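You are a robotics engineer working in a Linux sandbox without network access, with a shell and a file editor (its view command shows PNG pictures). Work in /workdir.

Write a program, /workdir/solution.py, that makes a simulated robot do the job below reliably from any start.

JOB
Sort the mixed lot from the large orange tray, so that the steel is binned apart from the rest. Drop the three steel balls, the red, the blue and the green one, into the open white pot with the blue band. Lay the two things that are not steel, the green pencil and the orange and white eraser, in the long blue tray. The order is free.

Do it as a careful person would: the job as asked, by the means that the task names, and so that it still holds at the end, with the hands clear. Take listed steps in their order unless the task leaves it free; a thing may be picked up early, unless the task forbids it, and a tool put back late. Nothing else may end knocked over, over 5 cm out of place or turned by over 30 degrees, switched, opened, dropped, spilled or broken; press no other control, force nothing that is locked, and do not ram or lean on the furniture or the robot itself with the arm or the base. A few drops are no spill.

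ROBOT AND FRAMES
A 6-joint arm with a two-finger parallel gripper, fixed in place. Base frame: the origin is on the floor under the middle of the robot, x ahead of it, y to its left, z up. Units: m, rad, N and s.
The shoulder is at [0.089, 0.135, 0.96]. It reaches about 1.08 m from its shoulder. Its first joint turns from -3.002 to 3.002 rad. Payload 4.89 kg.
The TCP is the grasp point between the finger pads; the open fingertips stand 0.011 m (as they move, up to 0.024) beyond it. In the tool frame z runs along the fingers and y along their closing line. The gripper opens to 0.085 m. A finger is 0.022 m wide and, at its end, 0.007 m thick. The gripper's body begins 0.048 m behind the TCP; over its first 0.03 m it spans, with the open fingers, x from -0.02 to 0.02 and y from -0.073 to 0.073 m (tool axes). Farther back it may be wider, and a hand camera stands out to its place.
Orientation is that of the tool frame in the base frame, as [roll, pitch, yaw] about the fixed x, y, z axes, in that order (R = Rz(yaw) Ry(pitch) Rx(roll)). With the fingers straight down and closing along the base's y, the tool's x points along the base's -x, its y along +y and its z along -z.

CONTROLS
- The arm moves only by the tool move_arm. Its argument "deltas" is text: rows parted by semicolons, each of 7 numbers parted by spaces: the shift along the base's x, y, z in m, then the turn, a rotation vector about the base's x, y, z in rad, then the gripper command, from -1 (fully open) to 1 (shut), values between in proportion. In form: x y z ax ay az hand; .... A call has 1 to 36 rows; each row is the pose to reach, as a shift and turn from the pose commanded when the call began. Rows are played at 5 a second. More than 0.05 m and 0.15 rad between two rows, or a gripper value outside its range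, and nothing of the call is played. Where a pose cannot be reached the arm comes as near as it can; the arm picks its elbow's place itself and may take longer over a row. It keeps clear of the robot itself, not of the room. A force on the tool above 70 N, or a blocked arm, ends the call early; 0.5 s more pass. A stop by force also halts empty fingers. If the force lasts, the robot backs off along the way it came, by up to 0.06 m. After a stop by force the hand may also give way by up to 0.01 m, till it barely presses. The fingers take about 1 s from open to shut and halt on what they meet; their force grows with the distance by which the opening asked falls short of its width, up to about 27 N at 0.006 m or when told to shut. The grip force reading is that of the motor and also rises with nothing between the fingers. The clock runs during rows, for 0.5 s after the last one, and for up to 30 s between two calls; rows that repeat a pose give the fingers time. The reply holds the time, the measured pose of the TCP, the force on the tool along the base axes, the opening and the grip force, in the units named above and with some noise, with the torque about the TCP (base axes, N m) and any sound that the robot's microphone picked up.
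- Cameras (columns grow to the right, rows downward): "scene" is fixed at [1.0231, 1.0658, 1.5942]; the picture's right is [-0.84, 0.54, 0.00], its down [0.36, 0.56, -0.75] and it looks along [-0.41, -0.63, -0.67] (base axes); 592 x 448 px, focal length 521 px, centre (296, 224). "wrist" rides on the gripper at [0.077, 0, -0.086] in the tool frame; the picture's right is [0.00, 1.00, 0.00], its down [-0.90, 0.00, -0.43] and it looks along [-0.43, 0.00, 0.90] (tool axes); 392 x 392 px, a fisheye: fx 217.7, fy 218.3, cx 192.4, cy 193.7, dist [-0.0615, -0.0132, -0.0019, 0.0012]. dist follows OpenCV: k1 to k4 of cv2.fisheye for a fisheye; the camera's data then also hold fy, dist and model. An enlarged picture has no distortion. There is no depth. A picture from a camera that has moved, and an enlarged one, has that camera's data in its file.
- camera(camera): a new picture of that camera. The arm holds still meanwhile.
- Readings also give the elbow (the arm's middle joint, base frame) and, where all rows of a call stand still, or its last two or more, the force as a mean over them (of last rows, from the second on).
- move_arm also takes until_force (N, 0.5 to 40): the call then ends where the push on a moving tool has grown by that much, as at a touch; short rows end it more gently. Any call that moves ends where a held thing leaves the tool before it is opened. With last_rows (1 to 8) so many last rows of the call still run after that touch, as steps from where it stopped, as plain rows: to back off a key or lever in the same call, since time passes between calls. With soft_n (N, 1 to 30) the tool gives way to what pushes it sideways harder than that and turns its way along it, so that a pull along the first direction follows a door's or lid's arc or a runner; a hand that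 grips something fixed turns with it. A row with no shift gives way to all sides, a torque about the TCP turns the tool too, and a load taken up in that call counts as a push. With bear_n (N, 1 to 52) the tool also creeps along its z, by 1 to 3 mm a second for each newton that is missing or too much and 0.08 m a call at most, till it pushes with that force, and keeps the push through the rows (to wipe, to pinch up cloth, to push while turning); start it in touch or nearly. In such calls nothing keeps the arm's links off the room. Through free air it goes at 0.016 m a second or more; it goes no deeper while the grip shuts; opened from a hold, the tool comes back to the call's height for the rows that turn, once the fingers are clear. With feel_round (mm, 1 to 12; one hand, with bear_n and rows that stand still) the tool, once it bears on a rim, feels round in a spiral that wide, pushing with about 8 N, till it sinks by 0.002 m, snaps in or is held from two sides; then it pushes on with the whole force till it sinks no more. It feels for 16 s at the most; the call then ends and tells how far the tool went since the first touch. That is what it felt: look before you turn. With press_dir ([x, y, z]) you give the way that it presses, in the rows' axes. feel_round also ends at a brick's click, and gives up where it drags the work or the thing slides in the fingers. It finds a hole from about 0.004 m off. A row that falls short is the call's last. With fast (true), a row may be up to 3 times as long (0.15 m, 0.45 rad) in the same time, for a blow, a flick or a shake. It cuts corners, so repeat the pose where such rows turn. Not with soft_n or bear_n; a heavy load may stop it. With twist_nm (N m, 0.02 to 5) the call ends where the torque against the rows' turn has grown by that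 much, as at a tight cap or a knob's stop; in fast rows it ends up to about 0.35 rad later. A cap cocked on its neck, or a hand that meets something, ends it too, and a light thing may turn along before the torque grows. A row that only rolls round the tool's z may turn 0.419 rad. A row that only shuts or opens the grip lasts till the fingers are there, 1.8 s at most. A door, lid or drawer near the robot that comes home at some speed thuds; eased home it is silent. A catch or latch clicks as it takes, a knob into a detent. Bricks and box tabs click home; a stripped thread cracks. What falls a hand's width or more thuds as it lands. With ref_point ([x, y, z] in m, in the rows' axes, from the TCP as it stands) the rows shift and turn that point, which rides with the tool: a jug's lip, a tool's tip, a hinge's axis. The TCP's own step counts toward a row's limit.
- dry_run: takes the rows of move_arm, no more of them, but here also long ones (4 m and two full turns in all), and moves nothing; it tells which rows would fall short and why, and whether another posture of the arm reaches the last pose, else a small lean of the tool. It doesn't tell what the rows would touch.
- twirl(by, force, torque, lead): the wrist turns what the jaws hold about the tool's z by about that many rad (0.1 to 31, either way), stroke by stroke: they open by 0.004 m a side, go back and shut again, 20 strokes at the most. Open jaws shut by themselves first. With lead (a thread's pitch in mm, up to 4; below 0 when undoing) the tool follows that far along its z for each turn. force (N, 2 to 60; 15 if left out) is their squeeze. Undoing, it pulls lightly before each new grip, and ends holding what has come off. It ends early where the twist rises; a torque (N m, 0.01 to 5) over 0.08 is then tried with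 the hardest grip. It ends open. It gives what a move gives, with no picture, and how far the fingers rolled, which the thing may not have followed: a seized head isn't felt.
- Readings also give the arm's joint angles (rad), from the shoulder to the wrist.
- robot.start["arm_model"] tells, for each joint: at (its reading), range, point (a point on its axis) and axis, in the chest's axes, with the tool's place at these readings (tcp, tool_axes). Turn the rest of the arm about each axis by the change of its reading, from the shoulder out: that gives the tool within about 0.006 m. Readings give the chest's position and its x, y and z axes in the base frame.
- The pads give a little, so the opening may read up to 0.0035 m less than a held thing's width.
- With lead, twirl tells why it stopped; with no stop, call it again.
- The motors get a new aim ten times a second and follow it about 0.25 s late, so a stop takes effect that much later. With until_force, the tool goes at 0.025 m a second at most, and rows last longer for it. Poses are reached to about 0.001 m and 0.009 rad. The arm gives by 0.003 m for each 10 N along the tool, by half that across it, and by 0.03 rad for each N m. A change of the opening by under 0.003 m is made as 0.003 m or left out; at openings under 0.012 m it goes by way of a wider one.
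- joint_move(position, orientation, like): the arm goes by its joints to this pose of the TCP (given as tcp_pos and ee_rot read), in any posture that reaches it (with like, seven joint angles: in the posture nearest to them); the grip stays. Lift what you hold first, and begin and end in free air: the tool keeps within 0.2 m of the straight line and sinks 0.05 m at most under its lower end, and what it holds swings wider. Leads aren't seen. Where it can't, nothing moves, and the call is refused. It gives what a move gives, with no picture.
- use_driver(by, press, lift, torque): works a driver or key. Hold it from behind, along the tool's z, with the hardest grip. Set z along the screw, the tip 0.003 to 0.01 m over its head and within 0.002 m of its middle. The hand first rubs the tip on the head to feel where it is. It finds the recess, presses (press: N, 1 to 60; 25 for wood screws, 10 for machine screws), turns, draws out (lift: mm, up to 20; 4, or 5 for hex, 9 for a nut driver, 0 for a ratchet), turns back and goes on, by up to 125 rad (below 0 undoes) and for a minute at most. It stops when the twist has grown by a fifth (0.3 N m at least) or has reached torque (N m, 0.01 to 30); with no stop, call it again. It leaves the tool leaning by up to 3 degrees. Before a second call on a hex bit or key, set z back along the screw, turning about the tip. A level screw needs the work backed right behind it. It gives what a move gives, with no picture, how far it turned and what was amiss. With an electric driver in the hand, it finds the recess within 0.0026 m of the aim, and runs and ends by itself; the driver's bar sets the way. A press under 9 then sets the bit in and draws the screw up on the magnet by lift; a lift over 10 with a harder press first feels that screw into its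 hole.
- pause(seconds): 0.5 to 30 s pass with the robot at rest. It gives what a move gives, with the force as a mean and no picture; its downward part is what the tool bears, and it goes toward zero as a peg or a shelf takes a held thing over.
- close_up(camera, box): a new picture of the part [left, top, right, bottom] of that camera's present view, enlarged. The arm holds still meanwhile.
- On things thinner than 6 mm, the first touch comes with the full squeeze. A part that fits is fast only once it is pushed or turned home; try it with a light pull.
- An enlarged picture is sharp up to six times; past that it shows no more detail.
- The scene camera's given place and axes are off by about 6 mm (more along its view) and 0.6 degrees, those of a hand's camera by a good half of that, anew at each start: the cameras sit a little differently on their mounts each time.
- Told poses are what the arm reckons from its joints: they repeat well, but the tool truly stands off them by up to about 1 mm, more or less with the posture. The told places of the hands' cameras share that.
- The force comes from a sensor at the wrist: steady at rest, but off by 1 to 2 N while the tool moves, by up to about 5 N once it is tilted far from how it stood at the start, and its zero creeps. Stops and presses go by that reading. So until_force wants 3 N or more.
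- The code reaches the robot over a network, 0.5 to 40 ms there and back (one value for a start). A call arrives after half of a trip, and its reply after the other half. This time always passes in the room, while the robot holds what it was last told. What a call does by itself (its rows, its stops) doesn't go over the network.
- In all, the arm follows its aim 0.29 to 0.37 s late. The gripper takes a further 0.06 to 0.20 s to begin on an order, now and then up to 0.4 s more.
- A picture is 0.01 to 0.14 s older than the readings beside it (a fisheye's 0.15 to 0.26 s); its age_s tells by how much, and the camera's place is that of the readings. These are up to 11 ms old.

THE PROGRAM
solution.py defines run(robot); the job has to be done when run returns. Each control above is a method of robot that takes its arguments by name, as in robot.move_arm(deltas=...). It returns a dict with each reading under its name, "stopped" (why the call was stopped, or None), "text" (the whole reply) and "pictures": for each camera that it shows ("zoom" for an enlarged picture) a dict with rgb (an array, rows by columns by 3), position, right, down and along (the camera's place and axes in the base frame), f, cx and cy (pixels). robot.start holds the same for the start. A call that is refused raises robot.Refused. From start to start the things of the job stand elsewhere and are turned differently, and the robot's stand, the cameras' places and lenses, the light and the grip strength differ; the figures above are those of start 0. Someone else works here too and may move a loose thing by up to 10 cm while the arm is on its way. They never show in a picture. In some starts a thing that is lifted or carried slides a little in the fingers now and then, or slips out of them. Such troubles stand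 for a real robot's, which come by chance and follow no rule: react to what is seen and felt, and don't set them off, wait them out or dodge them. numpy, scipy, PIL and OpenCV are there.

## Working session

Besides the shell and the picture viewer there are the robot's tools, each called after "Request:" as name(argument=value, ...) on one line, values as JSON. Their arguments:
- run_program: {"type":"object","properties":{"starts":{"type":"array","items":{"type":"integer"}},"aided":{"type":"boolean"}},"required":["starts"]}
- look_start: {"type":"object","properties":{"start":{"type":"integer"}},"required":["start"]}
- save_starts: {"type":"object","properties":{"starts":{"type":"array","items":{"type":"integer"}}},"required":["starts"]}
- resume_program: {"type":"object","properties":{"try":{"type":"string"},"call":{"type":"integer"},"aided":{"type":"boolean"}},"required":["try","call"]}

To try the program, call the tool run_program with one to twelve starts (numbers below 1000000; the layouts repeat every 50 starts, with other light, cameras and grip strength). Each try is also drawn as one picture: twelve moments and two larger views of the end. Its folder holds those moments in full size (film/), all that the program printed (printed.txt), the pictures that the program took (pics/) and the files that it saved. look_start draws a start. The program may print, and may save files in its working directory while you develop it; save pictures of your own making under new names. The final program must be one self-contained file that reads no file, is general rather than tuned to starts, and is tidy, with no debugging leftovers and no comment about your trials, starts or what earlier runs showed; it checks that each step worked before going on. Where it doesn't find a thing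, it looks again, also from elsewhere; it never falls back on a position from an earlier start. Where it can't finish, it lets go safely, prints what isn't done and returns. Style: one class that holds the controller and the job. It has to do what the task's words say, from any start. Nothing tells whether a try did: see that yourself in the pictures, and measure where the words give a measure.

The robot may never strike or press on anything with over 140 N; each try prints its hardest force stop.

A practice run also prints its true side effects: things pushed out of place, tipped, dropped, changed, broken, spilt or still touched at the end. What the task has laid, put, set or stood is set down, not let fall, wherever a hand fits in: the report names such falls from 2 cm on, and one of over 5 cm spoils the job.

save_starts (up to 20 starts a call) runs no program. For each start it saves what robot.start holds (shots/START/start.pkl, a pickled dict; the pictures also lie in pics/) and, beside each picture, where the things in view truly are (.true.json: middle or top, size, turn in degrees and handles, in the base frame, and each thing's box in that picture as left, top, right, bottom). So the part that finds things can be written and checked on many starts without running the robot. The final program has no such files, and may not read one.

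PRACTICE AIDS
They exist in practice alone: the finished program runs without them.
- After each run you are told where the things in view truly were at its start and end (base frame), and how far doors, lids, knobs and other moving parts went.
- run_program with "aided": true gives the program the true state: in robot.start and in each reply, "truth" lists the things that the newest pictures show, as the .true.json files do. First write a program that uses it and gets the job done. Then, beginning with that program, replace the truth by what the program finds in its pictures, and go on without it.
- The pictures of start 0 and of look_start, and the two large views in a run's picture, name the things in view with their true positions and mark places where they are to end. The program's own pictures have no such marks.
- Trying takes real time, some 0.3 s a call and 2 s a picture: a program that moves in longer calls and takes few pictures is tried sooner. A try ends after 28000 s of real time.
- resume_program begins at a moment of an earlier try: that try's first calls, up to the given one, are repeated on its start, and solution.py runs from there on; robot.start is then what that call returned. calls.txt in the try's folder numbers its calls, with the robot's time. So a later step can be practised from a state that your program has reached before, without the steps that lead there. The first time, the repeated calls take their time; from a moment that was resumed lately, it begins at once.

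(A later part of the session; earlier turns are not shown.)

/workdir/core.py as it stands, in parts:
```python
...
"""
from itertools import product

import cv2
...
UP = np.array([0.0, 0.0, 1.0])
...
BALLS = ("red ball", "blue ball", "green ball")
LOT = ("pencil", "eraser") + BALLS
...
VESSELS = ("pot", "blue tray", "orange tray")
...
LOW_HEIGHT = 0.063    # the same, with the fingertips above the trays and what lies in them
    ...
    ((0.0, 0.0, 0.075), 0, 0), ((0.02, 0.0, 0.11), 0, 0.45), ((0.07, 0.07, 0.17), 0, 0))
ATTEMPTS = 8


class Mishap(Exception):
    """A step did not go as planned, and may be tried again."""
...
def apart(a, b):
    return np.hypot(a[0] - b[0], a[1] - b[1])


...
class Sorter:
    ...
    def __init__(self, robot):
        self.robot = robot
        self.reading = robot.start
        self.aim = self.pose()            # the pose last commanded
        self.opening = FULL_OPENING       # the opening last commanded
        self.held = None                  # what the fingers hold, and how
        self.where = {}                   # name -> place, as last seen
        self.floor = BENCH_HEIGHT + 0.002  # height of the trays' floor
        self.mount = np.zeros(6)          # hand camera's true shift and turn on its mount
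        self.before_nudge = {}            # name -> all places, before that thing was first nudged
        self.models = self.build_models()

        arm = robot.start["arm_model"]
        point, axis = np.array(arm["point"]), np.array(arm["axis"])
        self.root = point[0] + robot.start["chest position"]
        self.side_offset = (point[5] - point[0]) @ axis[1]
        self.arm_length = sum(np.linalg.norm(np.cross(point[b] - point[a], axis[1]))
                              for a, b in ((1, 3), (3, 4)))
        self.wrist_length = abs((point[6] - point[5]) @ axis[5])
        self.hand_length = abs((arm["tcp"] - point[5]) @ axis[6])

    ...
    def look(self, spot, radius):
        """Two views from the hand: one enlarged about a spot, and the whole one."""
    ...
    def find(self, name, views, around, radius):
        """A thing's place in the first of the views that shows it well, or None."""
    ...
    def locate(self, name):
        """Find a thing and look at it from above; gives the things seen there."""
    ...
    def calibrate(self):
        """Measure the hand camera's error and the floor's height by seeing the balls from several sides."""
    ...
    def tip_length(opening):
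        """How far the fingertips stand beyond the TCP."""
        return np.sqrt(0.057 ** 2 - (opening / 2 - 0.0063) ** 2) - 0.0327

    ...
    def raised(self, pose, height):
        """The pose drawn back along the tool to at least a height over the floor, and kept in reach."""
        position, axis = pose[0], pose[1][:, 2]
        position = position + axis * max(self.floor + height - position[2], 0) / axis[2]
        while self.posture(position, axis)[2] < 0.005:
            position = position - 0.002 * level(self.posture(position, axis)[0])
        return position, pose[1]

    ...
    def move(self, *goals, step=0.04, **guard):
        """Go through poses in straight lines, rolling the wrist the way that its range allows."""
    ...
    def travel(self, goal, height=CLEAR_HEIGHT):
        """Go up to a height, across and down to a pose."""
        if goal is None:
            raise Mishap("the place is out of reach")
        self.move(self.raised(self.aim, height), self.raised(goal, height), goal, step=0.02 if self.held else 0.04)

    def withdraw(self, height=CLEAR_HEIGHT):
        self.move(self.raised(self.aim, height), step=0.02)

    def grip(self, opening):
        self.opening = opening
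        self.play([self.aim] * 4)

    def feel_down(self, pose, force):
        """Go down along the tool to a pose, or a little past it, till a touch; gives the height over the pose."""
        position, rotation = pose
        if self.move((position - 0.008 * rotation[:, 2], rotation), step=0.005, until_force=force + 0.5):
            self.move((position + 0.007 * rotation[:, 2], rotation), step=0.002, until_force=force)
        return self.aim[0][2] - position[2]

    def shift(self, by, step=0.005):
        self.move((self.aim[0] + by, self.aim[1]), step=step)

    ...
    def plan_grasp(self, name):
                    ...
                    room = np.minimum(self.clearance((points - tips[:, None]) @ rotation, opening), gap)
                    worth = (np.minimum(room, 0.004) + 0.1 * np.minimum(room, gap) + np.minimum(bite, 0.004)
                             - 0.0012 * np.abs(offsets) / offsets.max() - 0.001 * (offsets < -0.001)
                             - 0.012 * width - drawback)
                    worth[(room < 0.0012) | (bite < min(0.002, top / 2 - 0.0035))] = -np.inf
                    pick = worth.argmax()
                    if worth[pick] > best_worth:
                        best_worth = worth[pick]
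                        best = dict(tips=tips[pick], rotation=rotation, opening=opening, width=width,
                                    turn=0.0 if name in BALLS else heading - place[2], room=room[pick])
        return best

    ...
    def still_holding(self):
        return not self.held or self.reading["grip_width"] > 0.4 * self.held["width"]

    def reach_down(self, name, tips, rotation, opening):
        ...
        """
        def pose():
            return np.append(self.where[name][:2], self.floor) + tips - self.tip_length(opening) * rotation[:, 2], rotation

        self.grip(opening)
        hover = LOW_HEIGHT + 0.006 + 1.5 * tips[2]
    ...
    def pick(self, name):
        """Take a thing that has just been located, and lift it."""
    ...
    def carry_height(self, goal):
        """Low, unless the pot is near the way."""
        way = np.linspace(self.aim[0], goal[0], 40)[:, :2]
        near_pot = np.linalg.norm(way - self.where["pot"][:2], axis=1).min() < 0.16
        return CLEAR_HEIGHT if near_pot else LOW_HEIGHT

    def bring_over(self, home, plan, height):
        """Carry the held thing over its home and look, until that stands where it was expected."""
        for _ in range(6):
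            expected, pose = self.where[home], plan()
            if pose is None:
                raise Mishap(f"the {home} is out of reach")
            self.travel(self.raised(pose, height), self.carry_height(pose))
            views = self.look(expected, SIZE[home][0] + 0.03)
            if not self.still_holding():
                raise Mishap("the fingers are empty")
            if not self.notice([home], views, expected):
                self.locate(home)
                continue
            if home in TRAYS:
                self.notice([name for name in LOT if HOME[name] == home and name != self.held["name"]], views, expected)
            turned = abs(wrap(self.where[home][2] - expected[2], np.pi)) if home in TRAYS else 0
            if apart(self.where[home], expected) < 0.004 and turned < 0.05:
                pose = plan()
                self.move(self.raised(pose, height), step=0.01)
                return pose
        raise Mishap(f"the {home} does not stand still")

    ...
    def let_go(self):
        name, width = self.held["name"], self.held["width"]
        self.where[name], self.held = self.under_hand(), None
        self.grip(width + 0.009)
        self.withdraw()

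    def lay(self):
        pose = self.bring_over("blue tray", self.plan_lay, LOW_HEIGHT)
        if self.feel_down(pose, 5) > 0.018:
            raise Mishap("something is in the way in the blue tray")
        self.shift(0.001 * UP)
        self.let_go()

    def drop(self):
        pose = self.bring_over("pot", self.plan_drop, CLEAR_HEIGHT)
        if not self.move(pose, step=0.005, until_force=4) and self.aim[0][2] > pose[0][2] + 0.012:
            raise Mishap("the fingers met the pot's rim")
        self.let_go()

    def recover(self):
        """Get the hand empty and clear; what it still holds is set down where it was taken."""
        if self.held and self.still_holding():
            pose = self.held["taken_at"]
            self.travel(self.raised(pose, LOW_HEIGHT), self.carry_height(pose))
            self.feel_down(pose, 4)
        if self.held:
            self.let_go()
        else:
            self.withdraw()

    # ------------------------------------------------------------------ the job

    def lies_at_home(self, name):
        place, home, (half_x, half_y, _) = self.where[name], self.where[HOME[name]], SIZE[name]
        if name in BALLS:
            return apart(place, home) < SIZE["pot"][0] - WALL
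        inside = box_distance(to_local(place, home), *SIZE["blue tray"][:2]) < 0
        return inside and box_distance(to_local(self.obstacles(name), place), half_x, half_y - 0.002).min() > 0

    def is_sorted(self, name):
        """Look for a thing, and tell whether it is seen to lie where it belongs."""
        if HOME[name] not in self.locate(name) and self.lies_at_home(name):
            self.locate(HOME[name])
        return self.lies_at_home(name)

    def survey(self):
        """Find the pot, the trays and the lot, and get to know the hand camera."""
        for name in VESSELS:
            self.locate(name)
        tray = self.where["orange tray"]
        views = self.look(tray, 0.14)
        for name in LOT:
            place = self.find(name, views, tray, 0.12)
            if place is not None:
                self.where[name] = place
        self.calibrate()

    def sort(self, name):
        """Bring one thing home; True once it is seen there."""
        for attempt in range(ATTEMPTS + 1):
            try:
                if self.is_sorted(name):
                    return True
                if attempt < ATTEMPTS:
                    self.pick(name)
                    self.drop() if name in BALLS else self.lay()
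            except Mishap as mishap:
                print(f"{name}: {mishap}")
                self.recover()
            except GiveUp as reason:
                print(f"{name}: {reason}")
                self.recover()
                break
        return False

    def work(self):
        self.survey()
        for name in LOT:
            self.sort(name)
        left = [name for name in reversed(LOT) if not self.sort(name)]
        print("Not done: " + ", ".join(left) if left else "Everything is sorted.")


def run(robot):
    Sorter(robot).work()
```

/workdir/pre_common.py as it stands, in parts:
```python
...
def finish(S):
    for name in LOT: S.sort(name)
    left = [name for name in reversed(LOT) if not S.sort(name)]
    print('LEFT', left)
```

```bash
cd /workdir && cat devwrap.py pre_common.py pre13.py pre2.py summ.py showk.py; ls; ls runs
```

```text
# ---------------- development wrapper ----------------
np.set_printoptions(suppress=True)
import sys as _sys, pickle as _pickle, time as _time, traceback as _tb
_TN = {'pot': 'ball pot', 'blue tray': 'blue rail tray', 'orange tray': 'orange block tray'}


class Spy:
    def __init__(self, robot):
        self._r = robot; self.start = robot.start; self.Refused = robot.Refused; self.truth = {}; self.S = None; self.log = []; self.clock = 0
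        self.note(robot.start)

    def note(self, r):
        self.clock = r.get('clock', self.clock)
        for t in r.get('truth') or []:
            if 'battery' in t['name'] or 'peg' in t['name'] or 'riser' in t['name'] or 'tile' in t['name']: continue
            c = np.array(t.get('centre', t.get('top')))
            old = self.truth.get(t['name'])
            held = self.S and self.S.held and self.S.held['name'] == t['name']
            if old is not None and np.linalg.norm(old[:2] - c[:2]) > 0.004 and not held:
                print(f"   [{self.clock}] TRUE {t['name']} {np.round(old,3)} -> {c} {t.get('yaw',0)} tilt {t.get('tilt')}")
            self.truth[t['name']] = np.array([c[0], c[1], np.radians(t.get('yaw', 0)), c[2]])

    def __getattr__(self, k):
        def f(**kw):
            r = getattr(self._r, k)(**kw)
            self.note(r)
            if r.get('pictures') and self.S:
                st = [x.name for x in _tb.extract_stack() if x.name in ('locate', 'calibrate', 'pick', 'lay', 'drop', 'survey', 'nudge')]
                self.log.append(dict(tag=(st[-1] if st else '') + '_' + self.S.cur + ('_zoom' if k == 'close_up' else ''), pictures=r['pictures'], truth=r.get('truth'),
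                                     pose=self.S.pose(), width=self.S.reading['grip_width'], held=self.S.held, mount=self.S.mount, floor=self.S.floor, clock=self.clock))
            if r.get('stopped') and 'as was asked' not in r['stopped']: print(f'   [{self.clock}] STOP', r['stopped'], r['tcp_pos'], r['grip_width'], r['text'].split('chest axes')[-1][60:200].replace('\n', ' '))
            return r
        return f


class Dev(Sorter):
    cur = ''

    def locate(self, name):
        self.cur = name
        return super().locate(name)

    def match(self, view, name, around, radius):
        f = super().match(view, name, around, radius)
        self.lastfits.append('/'.join(f'{s:.2f}' for s, _ in f[:1] + [g for g in f[1:] if apart(g[1], f[0][1]) > 0.02][:1]))
        return f
    lastfits = []

    def find(self, name, views, around, radius):
        self.lastfits = []
        p = super().find(name, views, around, radius)
        t = self.robot.truth.get(_TN.get(name, name)); e = ''
        if p is not None and t is not None:
            l = to_local(p, t if name not in BALLS + ('pot',) else t * (1, 1, 0, 1)) * 1000
            e = f'err {l[0]:.1f} {l[1]:.1f}' + ('' if name in BALLS + ('pot',) else f' {np.degrees(wrap(p[2]-t[2],np.pi)):.1f}')
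        print(f"  [{self.robot.clock}] #{len(self.robot.log)-1} {self.robot.log[-1]['tag']}: find {name} {self.lastfits} {None if p is None else np.round(p,3)} {e}")
        return p

    def calibrate(self):
        global least_squares
        ls = least_squares
        def spy(*a, **k):
            r = ls(*a, **k); print('CAL', np.round(r.x[:7] * 1000, 1), 'n', (len(r.fun) - 7) // 2, 'rms %.2f max %.2f' % (np.sqrt(np.mean(r.fun[7:] ** 2)), np.abs(r.fun).max())); return r
        least_squares = spy
        try: return super().calibrate()
        finally: least_squares = ls

    def plan_grasp(self, name):
        t0 = _time.process_time(); g = super().plan_grasp(name)
        print('GRASP', name, g and {k: np.round(v if k != 'rotation' else v[:, 2], 4).tolist() for k, v in g.items()}, 't %.1f' % (_time.process_time() - t0))
        return g

    def feel_down(self, pose, force):
        e = (self.pose()[0] - self.aim[0]) * 1000
        h = super().feel_down(pose, force)
        print(f"  [{self.robot.clock}] touch h={h*1000:.1f} z={self.aim[0][2]:.4f} aimerr {np.round(e,1)} xyerr {np.round((self.aim[0]-pose[0])[:2]*1000,1)} F {self.reading['wrist_force']} lean {np.hypot(*pose[1][:2,2]):.2f}")
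        return h

    def grip(self, w):
        super().grip(w)
        if w == 0: print(f"  [{self.robot.clock}] shut {self.reading['grip_width']} F {self.reading['wrist_force']}")

    def let_go(self):
        print(f"  [{self.robot.clock}] let go {self.held['name']} w {self.reading['grip_width']} at {np.round(self.aim[0],3)} lean {np.hypot(*self.aim[1][:2,2]):.2f} F {self.reading['wrist_force']}")
        super().let_go()


def run(robot):
    out = _sys.stdout
    _sys.stdout = open('dev.txt', 'w')
    spy = Spy(robot); S = Dev(spy); spy.S = S
    try:
        if 'prestep' in globals(): prestep(S, spy)
        else: S.work()
    except Exception:
        _tb.print_exc(file=_sys.stdout)
    finally:
        print('END', spy.clock, 'cpu %.0f' % _time.process_time())
        _pickle.dump(spy.log, open('log.pkl', 'wb'))
        _sys.stdout.close(); _sys.stdout = out
    for l in open('dev.txt'):
        if not l.startswith((' ', 'GRASP', 'CAL')): print(l.rstrip()[:150])


def T(spy, name):
    return spy.truth[_TN.get(name, name)][:3].copy()


def put(S, spy, name, xy, yaw=None, keep=0.0):
    S.locate(name); S.pick(name)
    yaw = S.under_hand()[2] if yaw is None else yaw
    poses = [S.leaned(np.append(xy, S.floor + keep), S.upright(yaw + S.held['turn'] + f), S.held['offset'], back=0.04) for f in (0, np.pi)]
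    pose = min([p for p in poses if p], key=lambda p: abs(S.roll(*p) - S.roll(*S.aim)))
    S.travel(S.raised(pose, LOW_HEIGHT)); S.feel_down(pose, 4) if not keep else S.move(pose, step=0.005)
    S.shift(0.001 * UP); S.let_go()


def push(S, spy, a, b, heading, step=0.003, h=0.002):
    """shut fingertips from a to b; heading = tool x"""
    poses = [S.leaned(np.append(a, S.floor + h), S.upright(heading + f), (0, 0, 0.0243), back=0.04) for f in (0, np.pi)]
    pose = min([p for p in poses if p], key=lambda p: abs(S.roll(*p) - S.roll(*S.aim)))
    S.grip(0.002); S.travel(S.raised(pose, LOW_HEIGHT)); S.move(pose, step=0.005, until_force=4)
    S.shift(np.append(np.subtract(b, a), 0), step=step); S.withdraw()


def show(S, spy, names):
    S.locate('orange tray'); t = T(spy, 'orange tray')
    for n in names: print('STAGED', n, np.round(to_local(T(spy, n), t) * 1000, 1), np.round(np.degrees(T(spy, n)[2] - t[2])), np.round(spy.truth[n][3], 3))


def finish(S):
    for name in LOT: S.sort(name)
    left = [name for name in reversed(LOT) if not S.sort(name)]
    print('LEFT', left)


def pre_a(S, spy):
    S.survey()
    t = T(spy, 'orange tray'); t[2] = -np.pi / 4; B = lambda x, y: to_base(np.array([x, y]), t)
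    ix, iy = 0.0975, 0.0675
    # pencil against the near wall
    push(S, spy, B(0, -0.02), B(0, -iy + 0.0072 + 0.012), t[2] + np.pi / 2)
    # eraser into the far-left corner
    push(S, spy, B(-0.05, -0.005), B(-0.05, iy - 0.022 - 0.0115), t[2] + np.pi / 2)
    push(S, spy, B(0.0, iy - 0.016), B(-ix + 0.062 + 0.0115, iy - 0.016), t[2])
    # red ball into the far-right corner
    p = to_local(T(spy, 'red ball'), t); d = unit(np.array([ix, iy]) - 0.00635 - p)
    push(S, spy, B(*(p - 0.022 * d)), B(*(np.array([ix, iy]) - 0.00635 - 0.021 * d)), t[2] + np.arctan2(d[1], d[0]) + np.pi / 2, step=0.005)
    show(S, spy, LOT)
    finish(S)


def pre_b(S, spy):
    S.survey()
    t = T(spy, 'orange tray'); t[2] = -np.pi / 4; B = lambda x, y: to_base(np.array([x, y]), t)
    pot = T(spy, 'pot'); d = unit(t[:2] - pot[:2]); a = np.arctan2(d[1], d[0])
    # red ball against the pot
    put(S, spy, 'red ball', pot[:2] + d * 0.066, yaw=a)
    push(S, spy, pot[:2] + d * 0.09, pot[:2] + d * (0.0411 + 0.0127 + 0.0115), a, step=0.002)
    print('STAGED gap to pot', apart(T(spy, 'red ball'), T(spy, 'pot')) - 0.0411 - 0.00635)
    # blue ball against the outer wall of the orange tray
    put(S, spy, 'blue ball', B(0.0997 + 0.022, -0.03), yaw=t[2])
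    push(S, spy, B(0.0997 + 0.045, -0.03), B(0.0997 + 0.0127 + 0.0115, -0.03), t[2], step=0.002)
    # green ball against the eraser
    push(S, spy, B(0.04, 0.025), B(-0.019 + 0.0127 + 0.0115, 0.025), t[2], step=0.002)
    # pencil across the blue tray's long wall at a shallow angle
    b = T(spy, 'blue tray'); side = np.sign(to_local(S.root, b)[1])
    put(S, spy, 'pencil', to_base(np.array([0.0, side * 0.045]), b), yaw=b[2] + 0.2, keep=0.016)
    show(S, spy, LOT)
    finish(S)


def prestep(S, spy):
    (pre_a if spy.start['tcp_pos'][0] > 0.4 else pre_b)(S, spy)


def prestep(S, spy):
    S.survey()
    for name, step, part in (('red ball', 0.02, 0.35), ('blue ball', 0.01, 0.5)):
        S.locate(name); S.pick(name)
        goal = S.raised(S.plan_drop(), CLEAR_HEIGHT); S.withdraw()
        a = S.aim; n = int(np.linalg.norm(goal[0] - a[0]) / step); rows = []
        for k in range(1, min(n, 36) + 1):
            rows.append(' '.join('%.4f' % v for v in (*((goal[0] - a[0]) * k / n * 0.8), 0, 0, 0, 1 if k < part * n else 0.3)))
        S.reading = spy.move_arm(deltas=';'.join(rows)); S.aim = S.pose(); S.opening = 0.03
        S.where[name] = S.under_hand(); S.held = None
        print('LETGO from', a[0], 'to', goal[0], 'speed', step * 5 * 0.8)
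        for k in range(6):
            spy.camera(camera='scene'); spy.camera(camera='wrist'); print('BALL', spy.clock, spy.truth[name]); S.reading = spy.pause(seconds=0.5)
    for n in BALLS: print(n, S.sort(n))
import sys,glob,re,numpy as np,os
from collections import defaultdict
R=defaultdict(list)
for d in sorted(glob.glob(sys.argv[1])):
    if not os.path.exists(d+'/dev.txt'): continue
    cal=False; T=open(d+'/dev.txt').read().splitlines()
    print('==',d,[l for l in T if l.startswith('CAL')],T[-2:])
    for l in T:
        if l.startswith('CAL'): cal=True
        m=re.search(r"#(\d+) (\w+?)_.*: find (.*?) (\[.*?\]) (None|\[.*?\]) ?(?:err (.*))?",l)
        if m:
            sc=[float(x.split('/')[0] or 0) for x in eval(m[4])]
            key=(m[2],re.sub('(red|green) ball','ball',m[3]))
            if m[5]=='None': print('   MISS',l.strip()); continue
            e=[abs(float(x)) for x in m[6].split()] if m[6] and cal else [0,0]
            R[key].append((sc[-1],*(e+[0])[:3],d[5:]+'#'+m[1]))
        elif re.search(r'STOP|TRUE (?!\w+ ball)',l) or not l.startswith((' ','GRASP','CAL','END','Every')): print('  ',l[:190])
for k,a in sorted(R.items()):
    w=[x[-1] for x in a]; a=np.array([x[:-1] for x in a])
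    print(f'{k[0]:9} {k[1]:12} n={len(a):3} score min {a[:,0].min():.2f} ({w[a[:,0].argmin()]}) med {np.median(a[:,0]):.2f} err med {np.round(np.median(a[:,1:],0),1)} max {a[:,1:].max(0)} ({w[a[:,1:3].max(1).argmax()]})')
import sys,pickle,cv2,re
from mont import montage
ims=[]
for a in sys.argv[3:]:
    d,ks=a.split('#'); L=pickle.load(open('runs/'+d+'/log.pkl','rb'))
    for k in map(int,ks.split(',')):
        e=L[k]
        for c,p in e['pictures'].items():
            i=p['rgb'][...,::-1].copy(); cv2.putText(i,f"{d[4:]} {k} {e['tag']}",(2,12),0,0.45,(0,255,255),1); ims.append(i)
montage(ims,int(sys.argv[1]),'pics/a.png',int(sys.argv[2]))
aided.py
core.py
core_v0.py
devwrap.py
lay.py
mont.py
mounts.pkl
o1.txt
o2.txt
offline.py
pics
pre1.py
pre13.py
pre2.py
pre3.py
pre_common.py
runs
shots
showk.py
showlog.py
showmany.py
solution.py
start0
stats.py
summ.py
t1.py
t2.py
t3.py
t4.py
t5.py
t6.py
tools_show.py
002_start1
004_start0
005_start0
006_start0
007_start1
007_start10
007_start11
007_start15
007_start19
007_start24
007_start29
007_start3
007_start5
007_start58
008_start28
009_start0
009_start15
010_start15
010_start2
010_start24
010_start29
010_start4
010_start58
010_start6
010_start7
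011_start18
011_start22
012_start18
012_start22
013_start12
013_start13
013_start18
013_start22
014_start13
014_start18
014_start9
```

```bash
cd /workdir && sed -n 271,283p core.py; tail -40 runs/014_start13/dev.txt | cut -c1-220; tail -5 runs/014_start9/dev.txt | cut -c1-220; tail -5 runs/014_start18/dev.txt | cut -c1-220
```

```text
                         borderMode=cv2.BORDER_CONSTANT, borderValue=(np.nan,) * 4)

    @staticmethod
    def seen_mean(values):
        """Mean over each row's visible samples; too few of them count against it."""
        return np.nansum(values, axis=1) / np.maximum(np.isfinite(values).sum(axis=1), 0.45 * values.shape[1])

    def score(self, view, model, places, slack):
        """How well a model fits at each place (0 to 1), allowing its edges some slack."""
        origins = np.column_stack([places[:, :2], np.full(len(places), self.floor + model.get("sphere", 0))])
        to_camera = view["position"] - origins
        if "sphere" in model:
            z = unit(to_camera)
   [194.7] STOP stopped in row 3: the held thing left the tool; the commanded pose is now the measured one [0.6355, 0.6253, 0.88] 0.0021 d in row 3: the held thing left the tool; the commanded pose is now the measured on
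Traceback (most recent call last):
  File "solution.py", line 865, in sort
    self.pick(name)
    ~~~~~~~~~^^^^^^
  File "solution.py", line 743, in pick
    raise Mishap("there was no room for the fingers")
<run_path>.Mishap: there was no room for the fingers

During handling of the above exception, another exception occurred:

Traceback (most recent call last):
  File "solution.py", line 980, in run
    if 'prestep' in globals(): prestep(S, spy)
                               ~~~~~~~^^^^^^^^
  File "solution.py", line 1061, in prestep
    (pre_a if spy.start['tcp_pos'][0] > 0.4 else pre_b)(S, spy)
    ~~~~~~~~~~~~~~~~~~~~~~~~~~~~~~~~~~~~~~~~~~~~~~~~~~~^^^^^^^^
  File "solution.py", line 1037, in pre_a
    finish(S)
    ~~~~~~^^^
  File "solution.py", line 1019, in finish
    for name in LOT: S.sort(name)
                     ~~~~~~^^^^^^
  File "solution.py", line 869, in sort
    self.recover()
    ~~~~~~~~~~~~^^
  File "solution.py", line 829, in recover
    self.withdraw()
    ~~~~~~~~~~~~~^^
  File "solution.py", line 564, in withdraw
    self.move(self.raised(self.aim, height), step=0.02)
    ~~~~~~~~~^^^^^^^^^^^^^^^^^^^^^^^^^^^^^^^^^^^^^^^^^^
  File "solution.py", line 555, in move
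    return self.play(poses + poses[-1:] * (1 if guard else 2), **guard)
           ~~~~~~~~~^^^^^^^^^^^^^^^^^^^^^^^^^^^^^^^^^^^^^^^^^^^^^^^^^^^
  File "solution.py", line 542, in play
    raise Mishap(stopped or "the arm fell short")
<run_path>.Mishap: stopped in row 3: the held thing left the tool; the commanded pose is now the measured one
END 194.7 cpu 21
           ~~~~~~~~~^^^^^^^^^^^^^^^^^^^^^^^^^^^^^^^^^^^^^^^^^^^^^^^^^^^
  File "solution.py", line 542, in play
    raise Mishap(stopped or "the arm fell short")
<run_path>.Mishap: stopped in row 3: the held thing left the tool; the commanded pose is now the measured one
END 160.1 cpu 18
           ~~~~~~~~~^^^^^^^^^^^^^^^^^^^^^^^^^^^^^^^^^^^^^^^^^^^^^^^^^^^
  File "solution.py", line 542, in play
    raise Mishap(stopped or "the arm fell short")
<run_path>.Mishap: stopped in row 3: the held thing left the tool; the commanded pose is now the measured one
END 155.8 cpu 19
```

View /workdir/start0/pics/000_scene.png

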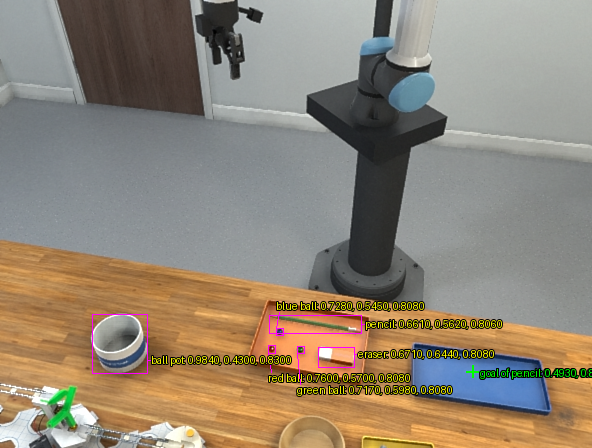

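```bash
cd /workdir && cp core.py core_v1.py && python - <<'EOF'
s=open('core.py').read()
def rep(a,b):
    global s
    assert s.count(a)==1,(s.count(a),a)
    s=s.replace(a,b)

rep('''from itertools import product
''','''from functools import partial
from itertools import product
''')
rep('''ATTEMPTS = 8
''','''ATTEMPTS, ROUNDS = 8, 3
''')
rep('''        self.robot = robot
        self.reading = robot.start
''','''        self.robot = robot
        self.troubles = (Mishap, robot.Refused)
        self.reading = robot.start
''')
rep('''                        best = dict(tips=tips[pick], rotation=rotation, opening=opening, width=width,
                                    turn=0.0 if name in BALLS else heading - place[2], room=room[pick])
''','''                        best = dict(tips=tips[pick], rotation=rotation, opening=opening, width=width,
                                    turn=0.0 if name in BALLS else heading - place[2])
''')
rep('''        for _ in range(6):
            expected, pose = self.where[home], plan()
            if pose is None:
                raise Mishap(f"the {home} is out of reach")
            self.travel(''','''        settled = False
        for _ in range(7):
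            expected, pose = self.where[home], plan()
            if pose is None:
                raise Mishap(f"the {home} is out of reach")
            if settled:
                self.move(self.raised(pose, height), step=0.01)
                return pose
            self.travel(''')
rep('''            if apart(self.where[home], expected) < 0.004 and turned < 0.05:
                pose = plan()
                self.move(self.raised(pose, height), step=0.01)
                return pose
''','''            settled = apart(self.where[home], expected) < 0.004 and turned < 0.05
''')
i=s.index('    def recover(self):'); j=s.index('    # ------------------------------------------------------------------ the job')
s=s[:i]+'''    def recover(self):
        """Get the hand empty and clear; what it still holds is set down where it was taken."""
        for attempt in range(5):
            try:
                if self.held and self.still_holding() and attempt < 3:
                    pose = self.held["taken_at"]
                    self.travel(self.raised(pose, LOW_HEIGHT), self.carry_height(pose))
                    self.feel_down(pose, 4)
                if self.held:
                    self.let_go()
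                self.withdraw()
                return
            except self.troubles as trouble:
                print(f"clearing the hand: {trouble}")

'''+s[j:]
rep('''        self.grip(width + 0.009)
        self.withdraw()
''','''        self.grip(width + 0.009)
''')
rep('''        self.shift(0.001 * UP)
        self.let_go()
''','''        self.shift(0.001 * UP)
        self.let_go()
        self.withdraw()
''')
rep('''            raise Mishap("the fingers met the pot's rim")
        self.let_go()
''','''            raise Mishap("the fingers met the pot's rim")
        self.let_go()
        self.withdraw()
''')
i=s.index('    def survey(self):'); j=s.index('def run(robot):')
s=s[:i]+'''    def survey(self):
        """Find the pot, the trays and the lot, and get to know the hand camera."""
        for name in VESSELS:
            self.locate(name)
        tray = self.where["orange tray"]
        views = self.look(tray, 0.14)
        for name in LOT:
            place = self.find(name, views, tray, 0.12)
            if place is not None:
                self.where[name] = place
        if not any(ball in self.where for ball in BALLS):
            self.locate(BALLS[0])
        self.calibrate()
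        return True

    def sort(self, name):
        """Bring a thing home, unless it is seen to be there; True only in that case."""
        if self.is_sorted(name):
            return True
        self.pick(name)
        if name in BALLS:
            self.drop()
        else:
            self.lay()
        return False

    def insist(self, label, step, attempts=ATTEMPTS):
        """Repeat a step until it gives True, clearing the hand after each trouble."""
        for _ in range(attempts):
            try:
                if step():
                    return True
            except (*self.troubles, GiveUp) as trouble:
                print(f"{label}: {trouble}")
                self.recover()
                if isinstance(trouble, GiveUp):
                    break
        return False

    def work(self):
        left = LOT
        if self.insist("survey", self.survey):
            for _ in range(ROUNDS):
                for name in left:
                    self.insist(name, partial(self.sort, name))
                left = [name for name in LOT[::-1] if not self.insist(name, partial(self.is_sorted, name), 2)]
                if not left:
                    break
        print("Not sorted: " + ", ".join(left) if left else "Everything is sorted.")


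'''+s[j:]
open('core.py','w').write(s)

p=open('pre_common.py').read()
p=p.replace("S.shift(0.001 * UP); S.let_go()","S.shift(0.001 * UP); S.let_go(); S.withdraw()")
i=p.index('def finish(S):')
p=p[:i]+'''def finish(S):
    S.survey = lambda: True
    S.work()
'''
open('pre_common.py','w').write(p)
EOF
awk 'length>120{print FILENAME": "FNR": "length}' core.py; cat core.py devwrap.py pre_common.py pre13.py > solution.py; python -c "import ast;ast.parse(open('solution.py').read())"
```

```text
core.py: 722: 123
```

Request:
run_program(starts=[18,13,9], aided=true)

```text
start 18: the program ran to its end; ended at 486 s after 312 calls; force stops 0; side effects: none; picture: runs/015_start18/film.png
truly, at the start (base frame, m): red ball middle [0.725, 0.534, 0.808], turned -45.0 degrees; ball pot middle [0.936, 0.236, 0.83], turned -124.0 degrees; blue ball middle [0.693, 0.509, 0.808], turned -45.0 degrees; green ball middle [0.682, 0.562, 0.808], turned -45.0 degrees; eraser middle [0.636, 0.608, 0.808], turned -45.0 degrees; blue rail tray top [0.371, 0.783, 0.802], turned 69.0 degrees; pencil middle [0.626, 0.527, 0.806], turned -45.0 degrees
truly, at the end (base frame, m): ball pot middle [0.938, 0.237, 0.83], turned -125.0 degrees; blue ball middle [0.921, 0.262, 0.808], turned -105.0 degrees; green ball middle [0.937, 0.236, 0.808], turned -75.0 degrees; eraser middle [0.386, 0.783, 0.808], turned 69.0 degrees; blue rail tray top [0.371, 0.784, 0.802], turned 69.0 degrees; pencil middle [0.352, 0.788, 0.806], turned 69.0 degrees; blue rail tray middle [0.371, 0.784, 0.807], turned 69.0 degrees; bench scale tare button middle [0.56, 0.924, 0.819], slid to -0.0 (shut 0.0, open 0.002); orange battery middle [0.639, 0.813, 0.807], turned -41.0 degrees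; orange battery middle [0.661, 0.835, 0.807], turned -53.0 degrees; yellow battery tray middle [0.668, 0.81, 0.805], turned -39.0 degrees; bench scale middle [0.573, 1.025, 0.809], turned -40.0 degrees; grey battery middle [0.69, 0.792, 0.807], turned 33.0 degrees; orange block tray middle [0.655, 0.554, 0.808], turned -45.0 degrees; silver ball middle [0.764, 0.741, 0.811], turned -45.0 degrees; wooden ball dish middle [0.767, 0.725, 0.811], turned -45.0 degrees
truly, parts that move: green lever turns from 0 (shut) to 360 (open) degrees: -0 at the start, -0 to -0 on the way, -0 at the end; bench scale tare button slides from 0 (shut) to 2 (open) mm: -0 at the start, -0 to -0 on the way, -0 at the end; yellow release key slides from 0 (shut) to 5 (open) mm: -0 at the start, -0 to -0 on the way, -0 at the end; test key slides from 0 (shut) to 3 (open) mm: -0 at the start, -0 to -0 on the way, -0 at the end; teal release key slides from 0 (shut) to 5 (open) mm: -0 at the start, -0 to -0 on the way, -0 at the end
STAGED pencil [ -0.  -63.6] -1.0 0.806
STAGED eraser [-66.5  55.2] 0.0 0.808
STAGED red ball [90.5 60.8] -21.0 0.808
STAGED blue ball [60.1 -4.9] 0.0 0.808
STAGED green ball [14.8 24.7] 0.0 0.808
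pencil: there was no room for the fingers
pencil: there was no room for the fingers
pencil: there was no room for the fingers
eraser: there was no room for the fingers
clearing the hand: stopped in row 3: the held thing left the tool; the commanded pose is now the measured one
eraser: there was no room for the fingers
eraser: stopped in row 14: the held thing left the tool; the commanded pose is now the measured one
red ball: there was no room for the fingers
red ball: stopped in row 4: the held thing left the tool; the commanded pose is now the measured one
Everything is sorted.
END 486.0 cpu 58

start 13: the program ran to its end; ended at 429 s after 273 calls; force stops 0; side effects: none; picture: runs/015_start13/film.png
truly, at the start (base frame, m): red ball middle [0.725, 0.534, 0.808], turned -45.0 degrees; ball pot middle [0.878, 0.37, 0.83], turned 42.0 degrees; blue ball middle [0.693, 0.509, 0.808], turned -45.0 degrees; green ball middle [0.682, 0.562, 0.808], turned -45.0 degrees; eraser middle [0.636, 0.608, 0.808], turned -45.0 degrees; blue rail tray top [0.364, 0.835, 0.802], turned 86.0 degrees; pencil middle [0.626, 0.527, 0.806], turned -45.0 degrees
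truly, at the end (base frame, m): red ball middle [0.869, 0.359, 0.808], turned 67.0 degrees; ball pot middle [0.879, 0.37, 0.83], turned 42.0 degrees; eraser middle [0.378, 0.833, 0.808], turned -94.0 degrees; blue rail tray top [0.364, 0.835, 0.802], turned 86.0 degrees; pencil middle [0.343, 0.834, 0.806], turned -94.0 degrees; blue rail tray middle [0.364, 0.835, 0.807], turned 86.0 degrees; bench scale tare button middle [0.56, 0.924, 0.819], slid to -0.0 (shut 0.0, open 0.002); orange battery middle [0.639, 0.813, 0.807], turned -41.0 degrees; bench scale middle [0.573, 1.025, 0.809], turned -40.0 degrees; orange battery middle [0.661, 0.835, 0.807], turned -53.0 degrees; yellow battery tray middle [0.668, 0.81, 0.805], turned -39.0 degrees; grey battery middle [0.69, 0.792, 0.807], turned 33.0 degrees; orange block tray middle [0.656, 0.556, 0.808], turned -45.0 degrees
truly, parts that move: green lever turns from 0 (shut) to 360 (open) degrees: -0 at the start, -0 to -0 on the way, -0 at the end; yellow release key slides from 0 (shut) to 5 (open) mm: -0 at the start, -0 to -0 on the way, -0 at the end; bench scale tare button slides from 0 (shut) to 2 (open) mm: -0 at the start, -0 to -0 on the way, -0 at the end; test key slides from 0 (shut) to 3 (open) mm: -0 at the start, -0 to -0 on the way, -0 at the end
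STAGED pencil [ -0.  -63.6] 0.0 0.806
STAGED eraser [-67.2  55.9] 0.0 0.808
STAGED red ball [90.5 60.8] -24.0 0.808
STAGED blue ball [60.1 -4.9] 0.0 0.808
STAGED green ball [14.8 24.7] 0.0 0.808
pencil: there was no room for the fingers
pencil: there was no room for the fingers
eraser: there was no room for the fingers
clearing the hand: stopped in row 3: the held thing left the tool; the commanded pose is now the measured one
red ball: there was no room for the fingers
red ball: there was no room for the fingers
Everything is sorted.
END 429.0 cpu 47

start 9: the program ran to its end; ended at 397 s after 247 calls; force stops 0; side effects: none; picture: runs/015_start9/film.png
truly, at the start (base frame, m): red ball middle [0.725, 0.534, 0.808], turned -45.0 degrees; ball pot middle [0.846, 0.27, 0.83], turned 108.0 degrees; blue ball middle [0.693, 0.509, 0.808], turned -45.0 degrees; green ball middle [0.682, 0.562, 0.808], turned -45.0 degrees; eraser middle [0.636, 0.608, 0.808], turned -45.0 degrees; blue rail tray top [0.425, 0.747, 0.802], turned -35.0 degrees; pencil middle [0.626, 0.527, 0.806], turned -45.0 degrees
truly, at the end (base frame, m): red ball middle [0.826, 0.274, 0.808], turned -174.0 degrees; ball pot middle [0.847, 0.271, 0.83], turned 108.0 degrees; green ball middle [0.846, 0.27, 0.808], turned -72.0 degrees; eraser middle [0.433, 0.758, 0.808], turned -35.0 degrees; blue rail tray top [0.425, 0.747, 0.802], turned -34.0 degrees; pencil middle [0.411, 0.729, 0.806], turned -34.0 degrees; blue rail tray middle [0.425, 0.747, 0.807], turned -34.0 degrees; bench scale tare button middle [0.56, 0.924, 0.819], slid to -0.0 (shut 0.0, open 0.002); orange battery middle [0.639, 0.813, 0.807], turned -41.0 degrees; orange battery middle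 [0.661, 0.835, 0.807], turned -53.0 degrees; yellow battery tray middle [0.668, 0.81, 0.805], turned -39.0 degrees; grey battery middle [0.69, 0.792, 0.807], turned 33.0 degrees; orange block tray middle [0.657, 0.558, 0.808], turned -45.0 degrees; bench scale middle [0.573, 1.025, 0.809], turned -40.0 degrees; silver ball middle [0.764, 0.741, 0.811], turned -45.0 degrees; wooden ball dish middle [0.767, 0.725, 0.811], turned -45.0 degrees
truly, parts that move: yellow release key slides from 0 (shut) to 5 (open) mm: -0 at the start, -0 to -0 on the way, -0 at the end; bench scale tare button slides from 0 (shut) to 2 (open) mm: -0 at the start, -0 to -0 on the way, -0 at the end; green lever turns from 0 (shut) to 360 (open) degrees: -0 at the start, -0 to -0 on the way, -0 at the end; test key slides from 0 (shut) to 3 (open) mm: -0 at the start, -0 to -0 on the way, -0 at the end; teal release key slides from 0 (shut) to 5 (open) mm: -0 at the start, -0 to -0 on the way, -0 at the end
STAGED pencil [ -0.7 -62.9] 0.0 0.806
STAGED eraser [-66.5  56.6] 0.0 0.808
STAGED red ball [89.8 60.1] -32.0 0.808
STAGED blue ball [60.1 -4.9] 0.0 0.808
STAGED green ball [14.8 24.7] 0.0 0.808
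pencil: stopped in row 6: the held thing left the tool; the commanded pose is now the measured one
pencil: there was no room for the fingers
eraser: there was no room for the fingers
red ball: there was no room for the fingers
Everything is sorted.
END 396.7 cpu 41
```

```bash
cd /workdir && python - <<'EOF'
s=open('core.py').read()
a='''        def pose():
            return np.append(self.where[name][:2], self.floor) + tips - self.tip_length(opening) * rotation[:, 2], rotation
'''
b='''        def pose():
            origin = np.append(self.where[name][:2], self.floor)
            return origin + tips - self.tip_length(opening) * rotation[:, 2], rotation
'''
assert a in s
open('core.py','w').write(s.replace(a,b))
EOF
cat core.py devwrap.py > solution.py
```

```text
(no output)
```

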